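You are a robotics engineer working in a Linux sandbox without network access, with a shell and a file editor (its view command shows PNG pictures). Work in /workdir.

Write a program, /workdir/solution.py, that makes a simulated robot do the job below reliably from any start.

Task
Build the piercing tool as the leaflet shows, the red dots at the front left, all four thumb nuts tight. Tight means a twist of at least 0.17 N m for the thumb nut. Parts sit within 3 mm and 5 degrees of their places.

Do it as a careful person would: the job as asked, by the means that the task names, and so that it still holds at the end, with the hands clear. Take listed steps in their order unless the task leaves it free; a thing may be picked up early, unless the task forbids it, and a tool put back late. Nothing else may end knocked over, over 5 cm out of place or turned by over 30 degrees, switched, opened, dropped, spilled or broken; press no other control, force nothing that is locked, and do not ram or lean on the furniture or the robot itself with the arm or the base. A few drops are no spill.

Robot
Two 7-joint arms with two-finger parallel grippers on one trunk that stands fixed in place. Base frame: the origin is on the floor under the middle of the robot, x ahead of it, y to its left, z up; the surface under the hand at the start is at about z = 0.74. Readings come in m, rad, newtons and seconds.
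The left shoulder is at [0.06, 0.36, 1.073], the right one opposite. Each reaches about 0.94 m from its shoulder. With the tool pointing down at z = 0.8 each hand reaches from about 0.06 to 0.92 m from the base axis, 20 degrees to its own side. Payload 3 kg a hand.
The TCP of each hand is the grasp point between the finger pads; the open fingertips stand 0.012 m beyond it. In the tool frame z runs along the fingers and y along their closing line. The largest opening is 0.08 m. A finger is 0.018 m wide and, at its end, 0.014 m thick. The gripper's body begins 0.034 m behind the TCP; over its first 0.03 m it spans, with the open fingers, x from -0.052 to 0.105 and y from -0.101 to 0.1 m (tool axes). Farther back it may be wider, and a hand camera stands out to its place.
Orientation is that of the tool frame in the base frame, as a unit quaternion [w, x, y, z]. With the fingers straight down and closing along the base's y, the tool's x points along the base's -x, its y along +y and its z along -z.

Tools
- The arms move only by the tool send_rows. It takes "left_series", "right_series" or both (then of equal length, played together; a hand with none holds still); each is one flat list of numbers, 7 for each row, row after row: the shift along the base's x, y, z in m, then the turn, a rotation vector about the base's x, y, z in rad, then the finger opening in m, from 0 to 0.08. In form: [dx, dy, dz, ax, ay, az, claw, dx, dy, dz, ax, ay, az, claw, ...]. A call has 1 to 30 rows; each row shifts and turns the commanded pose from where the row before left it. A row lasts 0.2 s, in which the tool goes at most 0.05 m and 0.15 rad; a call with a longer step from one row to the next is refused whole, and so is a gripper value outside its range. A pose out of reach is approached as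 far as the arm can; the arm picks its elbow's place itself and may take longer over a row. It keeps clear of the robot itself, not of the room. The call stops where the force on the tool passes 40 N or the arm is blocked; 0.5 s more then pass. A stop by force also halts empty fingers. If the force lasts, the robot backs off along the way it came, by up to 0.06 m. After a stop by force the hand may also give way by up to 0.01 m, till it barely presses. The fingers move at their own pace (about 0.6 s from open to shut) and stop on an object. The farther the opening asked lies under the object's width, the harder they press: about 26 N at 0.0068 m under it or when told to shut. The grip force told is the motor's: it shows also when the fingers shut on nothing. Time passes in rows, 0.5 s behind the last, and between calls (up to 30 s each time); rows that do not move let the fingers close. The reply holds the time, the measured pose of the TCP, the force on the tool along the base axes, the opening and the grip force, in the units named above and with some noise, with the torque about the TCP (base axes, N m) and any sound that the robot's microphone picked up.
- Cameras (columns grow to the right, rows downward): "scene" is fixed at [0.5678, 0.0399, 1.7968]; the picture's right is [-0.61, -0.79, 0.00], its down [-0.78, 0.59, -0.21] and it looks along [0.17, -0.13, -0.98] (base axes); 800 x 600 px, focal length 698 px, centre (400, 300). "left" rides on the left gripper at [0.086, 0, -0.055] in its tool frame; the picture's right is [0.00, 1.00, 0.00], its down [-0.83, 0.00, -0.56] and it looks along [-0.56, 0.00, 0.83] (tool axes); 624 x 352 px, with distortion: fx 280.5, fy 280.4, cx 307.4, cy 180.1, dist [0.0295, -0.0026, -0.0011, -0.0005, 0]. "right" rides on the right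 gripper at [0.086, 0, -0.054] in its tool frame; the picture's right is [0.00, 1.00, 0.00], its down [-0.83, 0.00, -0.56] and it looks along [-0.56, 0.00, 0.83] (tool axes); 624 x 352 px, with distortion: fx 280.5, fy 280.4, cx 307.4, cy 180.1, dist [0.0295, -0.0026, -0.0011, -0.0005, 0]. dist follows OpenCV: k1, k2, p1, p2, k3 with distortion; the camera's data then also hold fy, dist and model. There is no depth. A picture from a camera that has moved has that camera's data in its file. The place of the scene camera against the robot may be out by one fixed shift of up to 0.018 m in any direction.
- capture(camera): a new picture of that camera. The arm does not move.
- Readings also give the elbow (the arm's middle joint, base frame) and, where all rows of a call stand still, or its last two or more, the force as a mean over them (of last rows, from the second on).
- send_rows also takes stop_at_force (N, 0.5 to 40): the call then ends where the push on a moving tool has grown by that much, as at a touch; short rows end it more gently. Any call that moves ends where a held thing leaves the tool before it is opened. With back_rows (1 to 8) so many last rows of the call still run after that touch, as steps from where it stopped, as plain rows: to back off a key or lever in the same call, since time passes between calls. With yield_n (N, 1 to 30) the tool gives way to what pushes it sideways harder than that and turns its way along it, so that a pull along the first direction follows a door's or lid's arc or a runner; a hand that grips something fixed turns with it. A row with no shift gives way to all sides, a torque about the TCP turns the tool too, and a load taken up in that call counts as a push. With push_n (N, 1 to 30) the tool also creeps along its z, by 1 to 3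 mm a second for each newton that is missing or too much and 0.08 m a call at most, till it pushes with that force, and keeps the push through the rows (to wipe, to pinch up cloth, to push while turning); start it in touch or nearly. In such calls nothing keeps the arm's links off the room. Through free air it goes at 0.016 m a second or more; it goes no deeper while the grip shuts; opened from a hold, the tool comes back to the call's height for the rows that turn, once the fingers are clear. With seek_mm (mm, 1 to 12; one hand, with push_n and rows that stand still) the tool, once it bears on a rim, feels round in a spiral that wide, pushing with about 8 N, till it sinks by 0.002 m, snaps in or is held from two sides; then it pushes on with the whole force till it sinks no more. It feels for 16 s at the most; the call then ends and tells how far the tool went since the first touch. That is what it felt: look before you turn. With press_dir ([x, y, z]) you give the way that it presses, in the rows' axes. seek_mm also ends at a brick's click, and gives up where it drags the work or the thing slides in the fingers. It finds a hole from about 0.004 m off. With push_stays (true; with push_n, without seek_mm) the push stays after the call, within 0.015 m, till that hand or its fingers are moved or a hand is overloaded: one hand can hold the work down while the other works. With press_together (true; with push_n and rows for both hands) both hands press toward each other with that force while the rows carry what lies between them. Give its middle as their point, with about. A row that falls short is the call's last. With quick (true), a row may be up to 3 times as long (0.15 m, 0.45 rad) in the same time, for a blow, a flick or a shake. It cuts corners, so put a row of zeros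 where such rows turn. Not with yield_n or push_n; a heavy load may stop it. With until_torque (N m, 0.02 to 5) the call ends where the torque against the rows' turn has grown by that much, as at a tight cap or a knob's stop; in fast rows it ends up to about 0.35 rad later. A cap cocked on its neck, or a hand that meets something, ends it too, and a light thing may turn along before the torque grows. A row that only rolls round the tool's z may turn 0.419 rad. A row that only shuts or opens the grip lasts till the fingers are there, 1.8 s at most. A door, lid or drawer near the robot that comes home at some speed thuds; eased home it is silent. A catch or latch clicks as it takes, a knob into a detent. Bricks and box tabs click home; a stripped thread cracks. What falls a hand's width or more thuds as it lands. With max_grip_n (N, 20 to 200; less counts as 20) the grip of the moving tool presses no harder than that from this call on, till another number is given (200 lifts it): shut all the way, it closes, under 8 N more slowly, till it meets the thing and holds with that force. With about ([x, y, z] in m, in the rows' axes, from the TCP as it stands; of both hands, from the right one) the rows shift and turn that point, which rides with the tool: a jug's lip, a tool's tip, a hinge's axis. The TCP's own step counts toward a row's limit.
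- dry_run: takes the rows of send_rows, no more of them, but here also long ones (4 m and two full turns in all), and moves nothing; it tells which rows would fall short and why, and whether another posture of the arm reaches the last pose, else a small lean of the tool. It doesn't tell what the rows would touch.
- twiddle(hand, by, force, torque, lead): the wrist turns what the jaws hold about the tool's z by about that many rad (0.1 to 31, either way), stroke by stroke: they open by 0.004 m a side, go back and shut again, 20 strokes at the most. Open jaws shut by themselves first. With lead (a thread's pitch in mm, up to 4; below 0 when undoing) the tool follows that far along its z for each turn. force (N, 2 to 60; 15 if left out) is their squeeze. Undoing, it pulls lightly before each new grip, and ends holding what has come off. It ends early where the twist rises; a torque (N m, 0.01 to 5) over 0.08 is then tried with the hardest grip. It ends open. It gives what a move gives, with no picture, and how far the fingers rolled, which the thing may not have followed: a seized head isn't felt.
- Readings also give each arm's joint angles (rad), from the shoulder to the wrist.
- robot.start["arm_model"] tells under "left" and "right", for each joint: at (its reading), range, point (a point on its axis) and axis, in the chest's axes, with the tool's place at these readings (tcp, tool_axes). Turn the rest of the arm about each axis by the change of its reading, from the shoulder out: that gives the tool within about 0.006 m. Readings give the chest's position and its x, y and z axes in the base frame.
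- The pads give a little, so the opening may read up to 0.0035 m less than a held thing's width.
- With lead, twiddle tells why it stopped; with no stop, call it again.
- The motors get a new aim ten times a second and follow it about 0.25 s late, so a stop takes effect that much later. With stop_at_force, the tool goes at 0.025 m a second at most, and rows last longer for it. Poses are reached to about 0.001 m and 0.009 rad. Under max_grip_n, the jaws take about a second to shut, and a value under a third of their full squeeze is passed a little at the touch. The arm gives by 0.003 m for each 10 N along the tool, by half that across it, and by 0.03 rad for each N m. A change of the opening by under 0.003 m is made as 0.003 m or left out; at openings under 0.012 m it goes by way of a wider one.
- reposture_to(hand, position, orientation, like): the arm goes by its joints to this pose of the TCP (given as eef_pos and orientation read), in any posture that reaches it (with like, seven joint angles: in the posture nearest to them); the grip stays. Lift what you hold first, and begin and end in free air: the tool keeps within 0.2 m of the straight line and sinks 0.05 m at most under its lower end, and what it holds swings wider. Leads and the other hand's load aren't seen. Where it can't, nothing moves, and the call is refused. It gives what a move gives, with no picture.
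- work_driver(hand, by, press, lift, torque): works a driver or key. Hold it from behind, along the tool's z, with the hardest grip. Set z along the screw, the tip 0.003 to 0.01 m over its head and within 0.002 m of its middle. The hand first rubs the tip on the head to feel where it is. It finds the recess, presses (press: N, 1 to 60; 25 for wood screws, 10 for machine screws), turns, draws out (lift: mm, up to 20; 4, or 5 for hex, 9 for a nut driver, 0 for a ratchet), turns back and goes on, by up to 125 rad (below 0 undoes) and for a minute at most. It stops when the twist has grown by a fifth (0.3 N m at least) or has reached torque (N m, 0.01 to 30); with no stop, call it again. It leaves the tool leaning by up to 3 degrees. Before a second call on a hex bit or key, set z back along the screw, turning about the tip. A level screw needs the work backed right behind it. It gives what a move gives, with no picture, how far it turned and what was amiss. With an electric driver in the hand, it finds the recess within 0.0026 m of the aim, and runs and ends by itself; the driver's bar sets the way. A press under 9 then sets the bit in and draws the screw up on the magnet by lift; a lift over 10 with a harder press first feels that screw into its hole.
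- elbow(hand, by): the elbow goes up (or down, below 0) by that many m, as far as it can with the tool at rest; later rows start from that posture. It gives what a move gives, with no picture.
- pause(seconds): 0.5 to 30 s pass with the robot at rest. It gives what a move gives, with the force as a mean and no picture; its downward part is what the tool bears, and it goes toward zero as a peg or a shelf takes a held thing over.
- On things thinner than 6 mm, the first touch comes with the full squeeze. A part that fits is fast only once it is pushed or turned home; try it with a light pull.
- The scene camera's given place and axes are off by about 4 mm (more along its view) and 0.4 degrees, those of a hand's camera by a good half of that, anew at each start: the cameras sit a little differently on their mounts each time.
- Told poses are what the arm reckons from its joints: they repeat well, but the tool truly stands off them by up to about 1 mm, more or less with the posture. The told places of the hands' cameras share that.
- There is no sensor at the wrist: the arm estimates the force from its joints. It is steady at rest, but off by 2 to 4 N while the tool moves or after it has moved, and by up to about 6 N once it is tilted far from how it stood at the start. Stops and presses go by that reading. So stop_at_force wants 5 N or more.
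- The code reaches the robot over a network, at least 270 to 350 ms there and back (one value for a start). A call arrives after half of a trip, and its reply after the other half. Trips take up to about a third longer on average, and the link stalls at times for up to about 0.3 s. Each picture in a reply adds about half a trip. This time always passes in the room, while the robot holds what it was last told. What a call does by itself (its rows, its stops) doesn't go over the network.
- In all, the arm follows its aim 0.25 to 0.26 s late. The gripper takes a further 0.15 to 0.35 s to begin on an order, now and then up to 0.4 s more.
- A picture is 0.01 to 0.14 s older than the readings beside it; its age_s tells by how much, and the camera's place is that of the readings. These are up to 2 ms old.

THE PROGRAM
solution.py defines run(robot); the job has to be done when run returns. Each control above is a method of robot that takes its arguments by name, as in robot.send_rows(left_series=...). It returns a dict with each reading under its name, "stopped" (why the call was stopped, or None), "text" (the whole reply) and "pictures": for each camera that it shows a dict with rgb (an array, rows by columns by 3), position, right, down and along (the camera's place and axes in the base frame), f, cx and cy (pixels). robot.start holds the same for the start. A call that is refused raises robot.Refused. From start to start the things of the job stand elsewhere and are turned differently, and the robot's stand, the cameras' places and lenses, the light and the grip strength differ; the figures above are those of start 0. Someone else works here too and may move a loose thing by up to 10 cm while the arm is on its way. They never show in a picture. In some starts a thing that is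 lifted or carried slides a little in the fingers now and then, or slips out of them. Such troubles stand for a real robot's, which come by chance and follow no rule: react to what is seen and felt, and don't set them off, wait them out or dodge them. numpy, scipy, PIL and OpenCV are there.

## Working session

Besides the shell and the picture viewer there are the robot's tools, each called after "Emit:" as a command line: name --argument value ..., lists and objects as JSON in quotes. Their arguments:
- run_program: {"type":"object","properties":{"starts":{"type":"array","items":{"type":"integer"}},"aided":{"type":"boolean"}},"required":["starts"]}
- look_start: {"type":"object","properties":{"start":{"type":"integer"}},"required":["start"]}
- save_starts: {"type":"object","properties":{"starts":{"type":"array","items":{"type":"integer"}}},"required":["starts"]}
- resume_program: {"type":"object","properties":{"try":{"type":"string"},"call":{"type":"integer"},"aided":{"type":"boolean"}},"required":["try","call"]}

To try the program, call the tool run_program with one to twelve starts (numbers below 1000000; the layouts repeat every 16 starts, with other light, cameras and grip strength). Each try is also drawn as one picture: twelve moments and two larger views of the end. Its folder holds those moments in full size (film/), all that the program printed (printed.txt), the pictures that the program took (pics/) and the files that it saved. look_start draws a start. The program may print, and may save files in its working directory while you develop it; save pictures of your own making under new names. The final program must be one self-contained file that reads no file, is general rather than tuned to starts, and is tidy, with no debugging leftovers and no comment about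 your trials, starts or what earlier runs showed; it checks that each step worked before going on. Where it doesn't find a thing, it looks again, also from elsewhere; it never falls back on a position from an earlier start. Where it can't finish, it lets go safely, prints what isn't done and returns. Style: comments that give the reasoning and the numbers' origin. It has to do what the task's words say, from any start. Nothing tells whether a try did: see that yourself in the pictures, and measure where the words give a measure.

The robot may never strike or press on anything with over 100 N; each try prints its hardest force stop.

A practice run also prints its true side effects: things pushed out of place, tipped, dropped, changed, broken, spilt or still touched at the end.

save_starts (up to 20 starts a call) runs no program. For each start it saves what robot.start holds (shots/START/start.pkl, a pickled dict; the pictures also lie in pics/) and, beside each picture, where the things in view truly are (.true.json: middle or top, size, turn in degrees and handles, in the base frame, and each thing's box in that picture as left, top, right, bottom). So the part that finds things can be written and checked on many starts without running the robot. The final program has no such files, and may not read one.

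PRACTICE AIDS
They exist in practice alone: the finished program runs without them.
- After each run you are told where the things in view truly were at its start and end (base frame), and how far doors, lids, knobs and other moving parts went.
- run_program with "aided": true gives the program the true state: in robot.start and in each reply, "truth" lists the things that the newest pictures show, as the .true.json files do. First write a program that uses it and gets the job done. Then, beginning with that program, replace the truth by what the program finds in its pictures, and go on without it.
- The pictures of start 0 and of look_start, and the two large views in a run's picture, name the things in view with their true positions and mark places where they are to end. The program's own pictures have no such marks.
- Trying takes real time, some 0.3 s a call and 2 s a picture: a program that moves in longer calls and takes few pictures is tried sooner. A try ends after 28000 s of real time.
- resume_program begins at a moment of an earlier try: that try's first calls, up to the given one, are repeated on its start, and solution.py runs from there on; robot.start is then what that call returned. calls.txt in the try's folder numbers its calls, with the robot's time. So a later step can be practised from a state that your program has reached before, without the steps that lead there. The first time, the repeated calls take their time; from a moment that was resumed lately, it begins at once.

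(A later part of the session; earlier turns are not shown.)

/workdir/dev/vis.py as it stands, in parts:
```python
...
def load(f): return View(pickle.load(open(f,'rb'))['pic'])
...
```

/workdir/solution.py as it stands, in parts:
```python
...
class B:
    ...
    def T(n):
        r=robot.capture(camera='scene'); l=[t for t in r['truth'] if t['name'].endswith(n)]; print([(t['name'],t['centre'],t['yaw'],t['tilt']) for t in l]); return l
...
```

View /workdir/v/a.png

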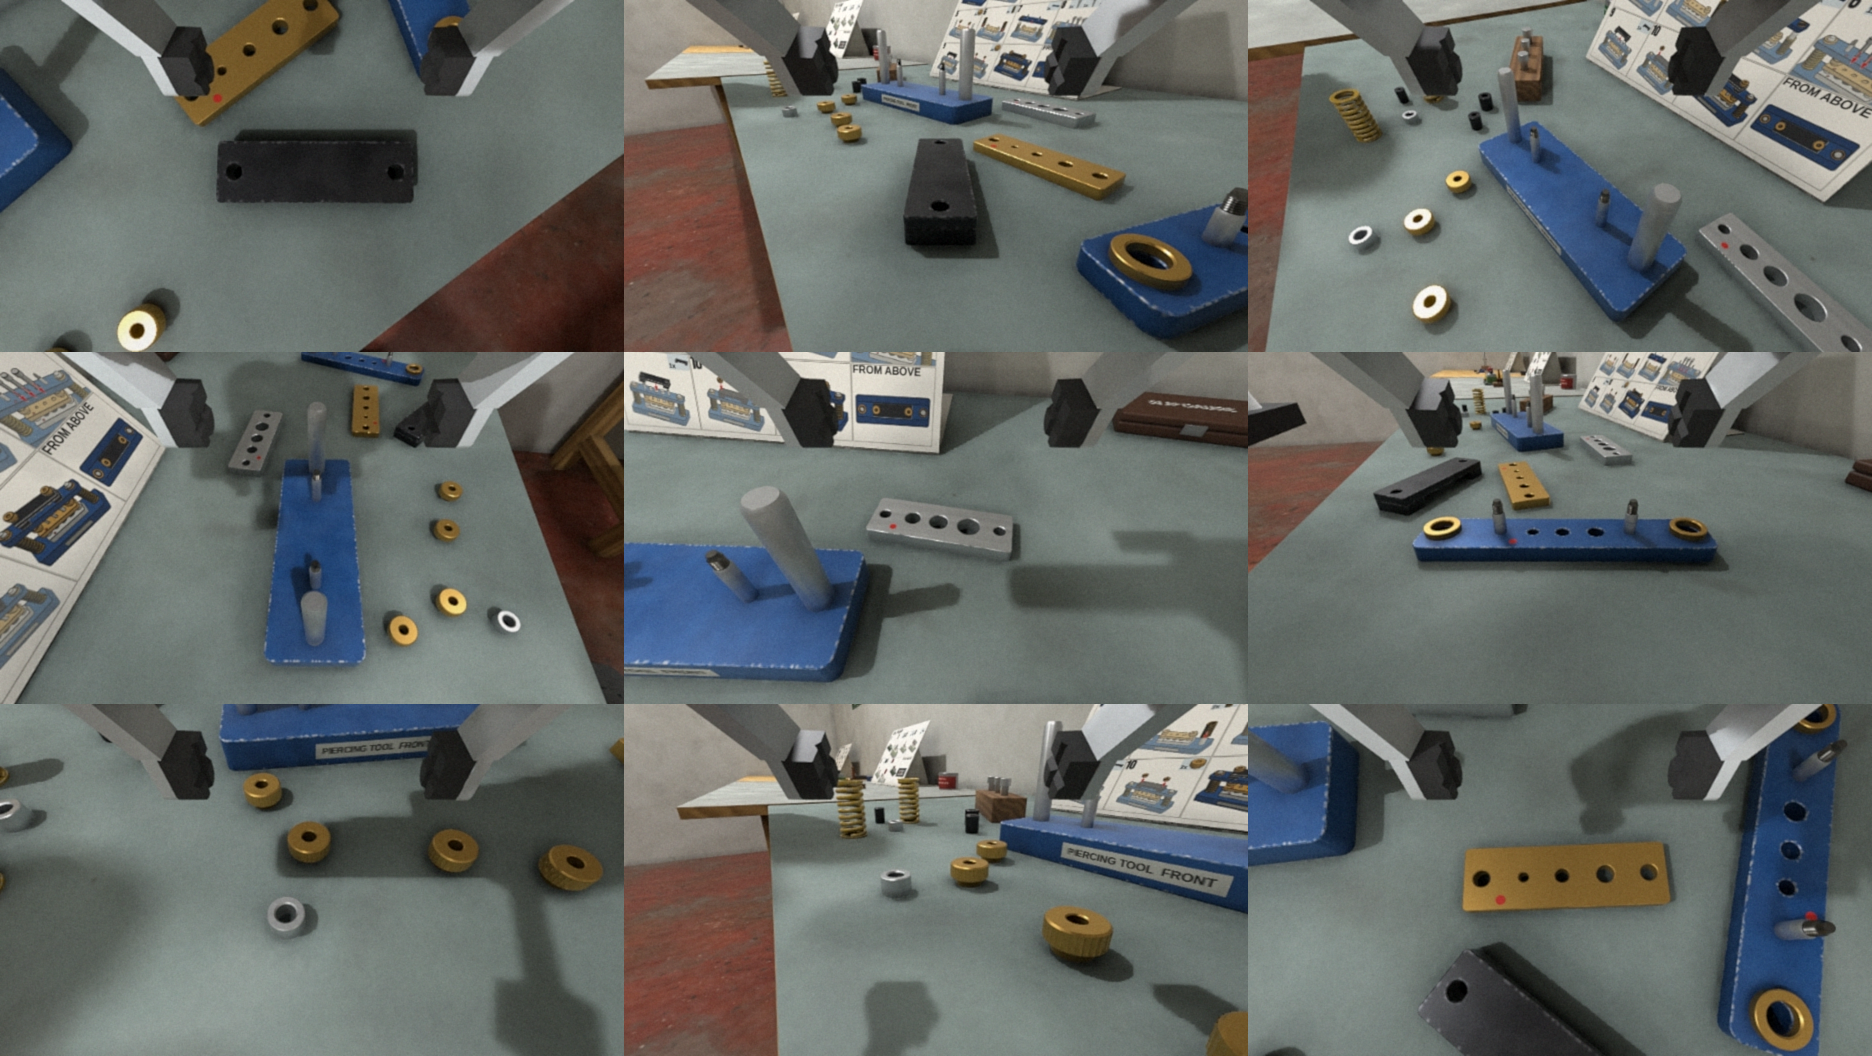

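```bash
cd /workdir; cat > src/10_geometry.py <<'E'
import itertools

import cv2
import numpy as np
from scipy.spatial.transform import Rotation

TABLE = 740.0  # height of the table top, as the task gives it
UP = np.array([0.0, 0.0, 1.0])
DEG = np.pi / 180


class Setback(Exception):
    """A step did not work out; the text says what was seen or felt."""


# ---------------------------------------------------------------- geometry

def turn(vector):
    return Rotation.from_rotvec(vector).as_matrix()


def turn_vector(matrix):
    return Rotation.from_matrix(matrix).as_rotvec()


def frame(origin=(0, 0, 0), axes=None):
    pose = np.eye(4)
    pose[:3, 3] = origin
    if axes is not None:
        pose[:3, :3] = axes
    return pose


def flat(x, y, z=TABLE, yaw=0.0):
    """The pose of a thing that stands upright."""
    return frame((x, y, z), turn(UP * yaw))


def shifted(pose, by):
    return frame(pose[:3, 3] + by, pose[:3, :3])


def inverse(pose):
    return frame(-pose[:3, 3] @ pose[:3, :3], pose[:3, :3].T)


def carry(pose, points):
    """Points given in a frame, expressed in the frame's parent."""
    return np.asarray(points, float) @ pose[:3, :3].T + pose[:3, 3]


def norm(vectors):
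    return np.linalg.norm(vectors, axis=-1)


def unit(vectors):
    return vectors / (norm(vectors)[..., None] + 1e-12)


def heading(vector):
    return np.arctan2(vector[1], vector[0])


def along(angle):
    return np.array([np.cos(angle), np.sin(angle), 0.0])


def wrapped(angle):
    return (angle + np.pi) % (2 * np.pi) - np.pi


def swing(start, end):
    """The rotation vector of the shortest turn from one unit vector to another."""
    axis = np.cross(start, end)
    return unit(axis) * np.arctan2(norm(axis), start @ end)


E
cat > src/40_arm.py <<'E'
# ---------------------------------------------------------------- arms

FINGERS_DOWN = np.diag([-1.0, 1.0, -1.0])


def tool_axes(yaw, tilt=0.0):
    """The hand camera looks along yaw; a positive tilt raises it and makes it look down."""
    return turn(UP * yaw) @ turn([0, tilt, 0]) @ FINGERS_DOWN


class Link:
    """The connection to the robot, with its newest readings."""

    def __init__(self, robot):
        self.robot = robot
        self.readings = robot.start

    def call(self, control, **arguments):
        reply = getattr(self.robot, control)(**arguments)
        self.readings = {**self.readings, **reply}
        return reply


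class Arm:
    # From the arm model: the wrist joint lies 207 mm behind the TCP and 88 mm beside the
    # tool's axis, and the stretched arm holds it 719 mm from the shoulder.
    WRIST_BACK, WRIST_ASIDE, STRETCH = 207.0, 88.0, 719.0
    # The last joint's range of -209 to 119 degrees, less a margin for tilted poses.
    ROLL_MIDDLE, ROLL_SPAN = -45 * DEG, 150 * DEG

    def __init__(self, link, side):
        self.link, self.side = link, side
        self.sign = 1 if side == "left" else -1
        self.shoulder = np.array([60.0, 360.0 * self.sign, 1073.0])
        self.aim = self.pose
        self.opening = 80.0

    def reading(self, name):
        return np.asarray(self.link.readings[f"{self.side}_{name}"], float)

    @property
    def pose(self):
        w, x, y, z = self.reading("orientation")
        return frame(1000 * self.reading("eef_pos"), Rotation.from_quat([x, y, z, w]).as_matrix())

    @property
    def width(self):
        return 1000 * float(self.reading("gripper_width"))

    @property
    def force(self):
        return self.reading("wrist_force")

    def wrist(self, pose):
        ahead = pose[:3, 2]
        flange = pose[:3, 3] - self.WRIST_BACK * ahead
        home = self.shoulder - flange
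        return flange + self.WRIST_ASIDE * unit(home - (home @ ahead) * ahead)

    def posture(self, pose):
        """A pose's lean from straight down and its yaw, unwrapped as the last joint has it."""
        lean = swing(-UP, pose[:3, 2])
        yaw = heading(-(turn(-lean) @ pose[:3, 0]))
        middle = heading(pose[:3, 3] - self.shoulder) + self.sign * self.ROLL_MIDDLE
        return lean, middle + wrapped(yaw - middle), abs(wrapped(yaw - middle))

    def spare_reach(self, pose):
        """How many mm the arm could still stretch at a pose; below 0 it cannot get there."""
        if self.posture(pose)[2] > self.ROLL_SPAN:
            return -np.inf
        return self.STRETCH - norm(self.wrist(pose) - self.shoulder)

    def between(self, start, end, step):
        """Poses on the way, a row apart, that turn the way round which the last joint allows."""
        (lean0, yaw0, _), (lean1, yaw1, _) = self.posture(start), self.posture(end)
        shift = end[:3, 3] - start[:3, 3]
        angle = np.hypot(yaw1 - yaw0, norm(lean1 - lean0))
        count = int(np.ceil(max(norm(shift) / step, angle / 0.13, 1e-6)))
        return [frame(start[:3, 3] + k * shift,
                      turn(lean0 + k * (lean1 - lean0)) @ tool_axes(yaw0 + k * (yaw1 - yaw0)))
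                for k in np.arange(1, count + 1) / count]

    def move(self, *goals, step=40.0, opening=None, **options):
        """Go through the goals in turn. Returns why the robot stopped early, or None."""
        if opening is not None:
            self.opening = float(np.clip(opening, 0, 80))
        path = [self.aim]
        for goal in goals:
            path += self.between(path[-1], goal, step)
        for first in range(0, len(path) - 1, 30):
            piece = path[first:first + 31]
            rows = [[*(b[:3, 3] - a[:3, 3]) / 1000, *turn_vector(b[:3, :3] @ a[:3, :3].T),
                     self.opening / 1000] for a, b in zip(piece, piece[1:])]
            reply = self.link.call("send_rows", **options,
                                   **{f"{self.side}_series": np.ravel(rows).tolist()})
            self.aim = piece[-1]
            if reply["stopped"]:
                self.aim = self.pose
                return reply["stopped"]
        return None


E
cat > dev/build.py <<'E'
import sys,glob
# usage: build.py [test file ...]  -> solution.py
src=''.join(open(f).read() for f in sorted(glob.glob('/workdir/src/*.py')))
for t in sys.argv[1:]: src+='\n\n'+open(t).read()
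open('/workdir/solution.py','w').write(src.rstrip()+'\n')
compile(src,'solution.py','exec')
E
cat > dev/t_survey.py <<'E'
import pickle
def run(robot):
    link=Link(robot); L,R=Arm(link,'left'),Arm(link,'right')
    out=[]
    def view(a,x,y,z,yaw,tilt):
        A=tool_axes(yaw*DEG,tilt*DEG); T=frame(np.array([x,y,z])-A@[86,0,-55],A)
        s=a.move(T); r=link.call('capture',camera=a.side)
        print(a.side,np.round(T[:3,3]),yaw,round(a.spare_reach(T)),s,np.round(a.pose[:3,3]-T[:3,3],1),np.round(a.reading('joint angles'),2))
        out.append(dict(side=a.side,pic=r['pictures'][a.side],truth=r.get('truth'),tool=a.pose,width=a.width))
    def park(a): a.move(frame([400,450*a.sign,1050],tool_axes(0)))
    park(L)
    view(R,600,-430,1030,0,10)
    view(R,600,-110,1030,0,10)
    view(R,730,30,1010,-85,10)
    view(R,760,-260,1010,-80,10)
    view(R,760,-390,1010,90,10)
    view(R,880,-200,1040,175,22)
    park(R)
    view(L,600,170,1030,0,10)
    view(L,590,-30,1030,0,10)
    view(L,720,-60,1010,65,10)
    view(L,760,300,1010,-95,10)
    view(L,880,150,1040,-185,22)
    park(L)
    pickle.dump(out,open('survey.pkl','wb'))
E
python3 dev/build.py dev/t_survey.py
```

```text
(no output)
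```

Emit:
run_program --starts '[0]' --aided true

```text
start 0: the program crashed; ended at 12 s after 7 calls; force stops 0; side effects: none; picture: runs/008_start0/film.png
truly, at the start (base frame, m): bolster middle [0.793, -0.109, 0.796], turned -82.0 degrees; die plate middle [0.901, -0.27, 0.747], turned -92.0 degrees; small die button middle [0.678, 0.186, 0.751], turned -86.0 degrees; small punch middle [0.881, 0.172, 0.773], turned -118.0 degrees; medium die button middle [0.754, 0.067, 0.751], turned -124.0 degrees; medium punch middle [0.857, 0.128, 0.773], turned -118.0 degrees; large die button middle [0.782, 0.107, 0.751], turned -69.0 degrees; large punch middle [0.904, 0.216, 0.773], turned -118.0 degrees; spacer middle [0.608, -0.054, 0.746], turned -90.0 degrees; spacer middle [0.679, 0.127, 0.746], turned -55.0 degrees; stripper plate middle [0.75, -0.371, 0.745], turned -88.0 degrees; die spring middle [0.624, 0.12, 0.77], turned -118.0 degrees; die spring middle [0.719, 0.175, 0.77], turned -81.0 degrees; punch holder middle [0.767, -0.509, 0.761], turned -16.0 degrees; backing plate middle [0.654, -0.356, 0.75], turned -126.0 degrees; thumb nut middle [0.703, -0.031, 0.747], turned -60.0 degrees
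truly, at the end (base frame, m): bolster middle [0.793, -0.109, 0.796], turned -82.0 degrees; die plate middle [0.901, -0.27, 0.747], turned -92.0 degrees; small die button middle [0.678, 0.186, 0.751], turned -86.0 degrees; small punch middle [0.881, 0.172, 0.773], turned -118.0 degrees; medium die button middle [0.754, 0.067, 0.751], turned -124.0 degrees; medium punch middle [0.857, 0.128, 0.773], turned -118.0 degrees; large die button middle [0.782, 0.107, 0.751], turned -69.0 degrees; large punch middle [0.904, 0.216, 0.773], turned -118.0 degrees; spacer middle [0.608, -0.054, 0.746], turned -90.0 degrees; spacer middle [0.679, 0.127, 0.746], turned -55.0 degrees; stripper plate middle [0.75, -0.371, 0.745], turned -88.0 degrees; die spring middle [0.624, 0.12, 0.77], turned -118.0 degrees; die spring middle [0.719, 0.175, 0.77], turned -81.0 degrees; punch holder middle [0.767, -0.509, 0.761], turned -16.0 degrees; backing plate middle [0.654, -0.356, 0.75], turned -126.0 degrees; thumb nut middle [0.703, -0.031, 0.747], turned -60.0 degrees
right [ 675. -430.  961.] 0 141 None [-0.2  0.1 -0.2] [-0.01  0.42 -0.11  1.75  0.03  1.14 -0.13]
right [ 675. -110.  961.] 0 99 None [-0.2  0.5  0.4] [0.33 0.55 0.06 1.54 0.03 1.22 0.36]
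Traceback (most recent call last):
  File "solution.py", line 195, in run
    view(R,730,30,1010,-85,10)
    ~~~~^^^^^^^^^^^^^^^^^^^^^^
  File "solution.py", line 189, in view
    print(a.side,np.round(T[:3,3]),yaw,round(a.spare_reach(T)),s,np.round(a.pose[:3,3]-T[:3,3],1),np.round(a.reading('joint angles'),2))
                                       ~~~~~^^^^^^^^^^^^^^^^^^
OverflowError: cannot convert float infinity to integer
```

```bash
cd /workdir; sed -i 's/round(a.spare_reach(T))/np.round(a.spare_reach(T))/; s/view(R,730,30,1010,-85,10)/view(R,700,40,1010,-70,10)/' dev/t_survey.py; python3 dev/build.py dev/t_survey.py
```

```text
(no output)
```

Emit:
run_program --starts '[0]' --aided true

```text
start 0: the program ran to its end; ended at 55 s after 25 calls; force stops 0; side effects: none; picture: runs/009_start0/film.png
truly, at the start (base frame, m): bolster middle [0.793, -0.109, 0.796], turned -82.0 degrees; die plate middle [0.901, -0.27, 0.747], turned -92.0 degrees; small die button middle [0.678, 0.186, 0.751], turned -86.0 degrees; small punch middle [0.881, 0.172, 0.773], turned -118.0 degrees; medium die button middle [0.754, 0.067, 0.751], turned -124.0 degrees; medium punch middle [0.857, 0.128, 0.773], turned -118.0 degrees; large die button middle [0.782, 0.107, 0.751], turned -69.0 degrees; large punch middle [0.904, 0.216, 0.773], turned -118.0 degrees; spacer middle [0.608, -0.054, 0.746], turned -90.0 degrees; spacer middle [0.679, 0.127, 0.746], turned -55.0 degrees; stripper plate middle [0.75, -0.371, 0.745], turned -88.0 degrees; die spring middle [0.624, 0.12, 0.77], turned -118.0 degrees; die spring middle [0.719, 0.175, 0.77], turned -81.0 degrees; punch holder middle [0.767, -0.509, 0.761], turned -16.0 degrees; backing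 plate middle [0.654, -0.356, 0.75], turned -126.0 degrees; thumb nut middle [0.703, -0.031, 0.747], turned -60.0 degrees
truly, at the end (base frame, m): bolster middle [0.793, -0.109, 0.796], turned -82.0 degrees; die plate middle [0.901, -0.27, 0.747], turned -92.0 degrees; small die button middle [0.678, 0.186, 0.751], turned -86.0 degrees; small punch middle [0.881, 0.172, 0.773], turned -118.0 degrees; medium die button middle [0.754, 0.067, 0.751], turned -124.0 degrees; medium punch middle [0.857, 0.128, 0.773], turned -118.0 degrees; large die button middle [0.782, 0.107, 0.751], turned -69.0 degrees; large punch middle [0.904, 0.216, 0.773], turned -118.0 degrees; spacer middle [0.608, -0.054, 0.746], turned -90.0 degrees; spacer middle [0.679, 0.127, 0.746], turned -55.0 degrees; stripper plate middle [0.75, -0.371, 0.745], turned -88.0 degrees; die spring middle [0.624, 0.12, 0.77], turned -118.0 degrees; die spring middle [0.719, 0.175, 0.77], turned -81.0 degrees; punch holder middle [0.767, -0.509, 0.761], turned -16.0 degrees; backing plate middle [0.654, -0.356, 0.75], turned -126.0 degrees; thumb nut middle [0.703, -0.031, 0.747], turned -60.0 degrees
right [ 675. -430.  961.] 0 141.0 None [-0.  -0.6  0.1] [-0.01  0.42 -0.11  1.75  0.03  1.15 -0.14]
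right [ 675. -110.  961.] 0 99.0 None [-0.   0.1  0.2] [0.33 0.55 0.06 1.54 0.03 1.21 0.36]
right [726. -31. 941.] -70 64.0 None [0.2 0.5 0.7] [ 0.48  0.74 -0.08  1.31  0.26  1.1   1.52]
right [ 773. -334.  941.] -80 83.0 None [-0.1  0.7  0.3] [ 0.14  0.67 -0.18  1.43  0.32  1.1   1.23]
right [ 760. -315.  941.] 90 98.0 None [ 0.1 -0.9  0.6] [-0.04  0.62  0.18  1.52 -0.32  1.05 -1.3 ]
right [ 821. -195.  957.] 175 95.0 None [-0.3 -0.4  0.5] [-0.1   0.72  0.42  1.48 -0.6   0.68 -2.47]
left [675. 170. 961.] 0 118.0 None [-0.7 -0.7  0.3] [0.2  0.49 0.1  1.63 0.   1.18 0.3 ]
left [665. -30. 961.] 0 47.0 None [-1.   0.3 -0.4] [ 0.44  0.76  0.16  1.21 -0.02  1.33  0.58]
left [752.   8. 941.] 65 28.0 None [-1.4 -0.1 -0.3] [ 0.44  0.9  -0.    1.04  0.19  1.21  1.5 ]
left [753. 225. 941.] -95 91.0 None [-1.   1.2 -0. ] [ 0.02  0.65  0.27  1.49 -0.38  1.08 -1.24]
left [821. 155. 957.] -185 87.0 None [-0.6  0.5  0.7] [-0.13  0.77  0.52  1.44 -0.64  0.7  -2.6 ]
```

```bash
cd /workdir; cat > dev/showsurvey.py <<'E'
import sys,pickle,cv2,numpy as np
S=pickle.load(open(sys.argv[1],'rb'))
ims=[s['pic']['rgb'][::-1,::-1,::-1] for s in S]
while len(ims)%3: ims.append(ims[0]*0)
cv2.imwrite('v/a.png',np.vstack([np.hstack(ims[i:i+3]) for i in range(0,len(ims),3)]))
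E
python3 dev/showsurvey.py runs/009_start0/survey.pkl
```

```text
(no output)
```

View /workdir/v/a.png

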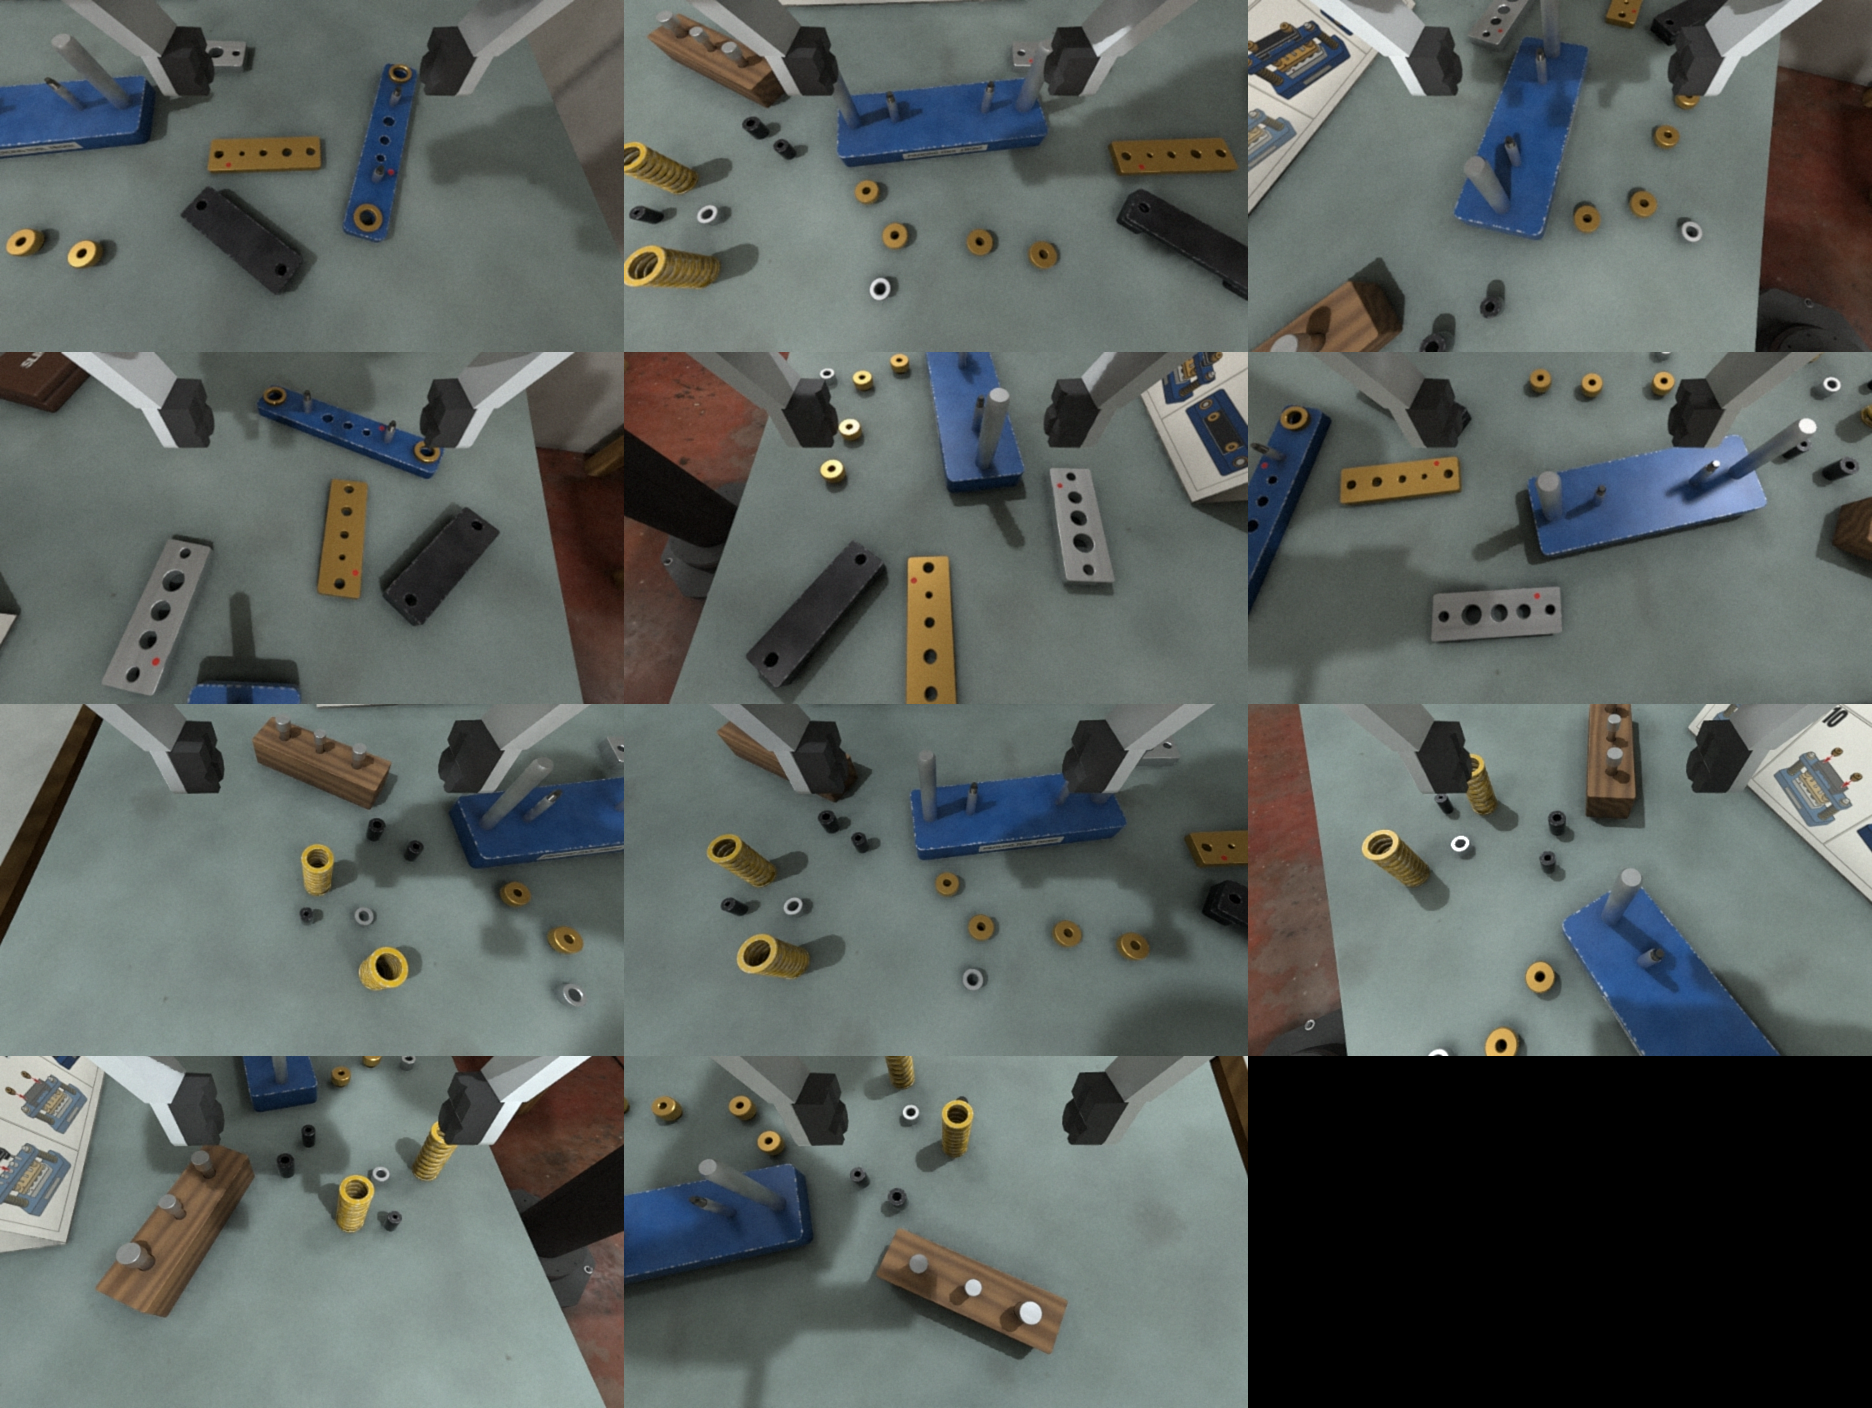

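```bash
cd /workdir; sed -i '/print(a.side/d' dev/t_survey.py; python3 dev/build.py dev/t_survey.py
```

```text
(no output)
```

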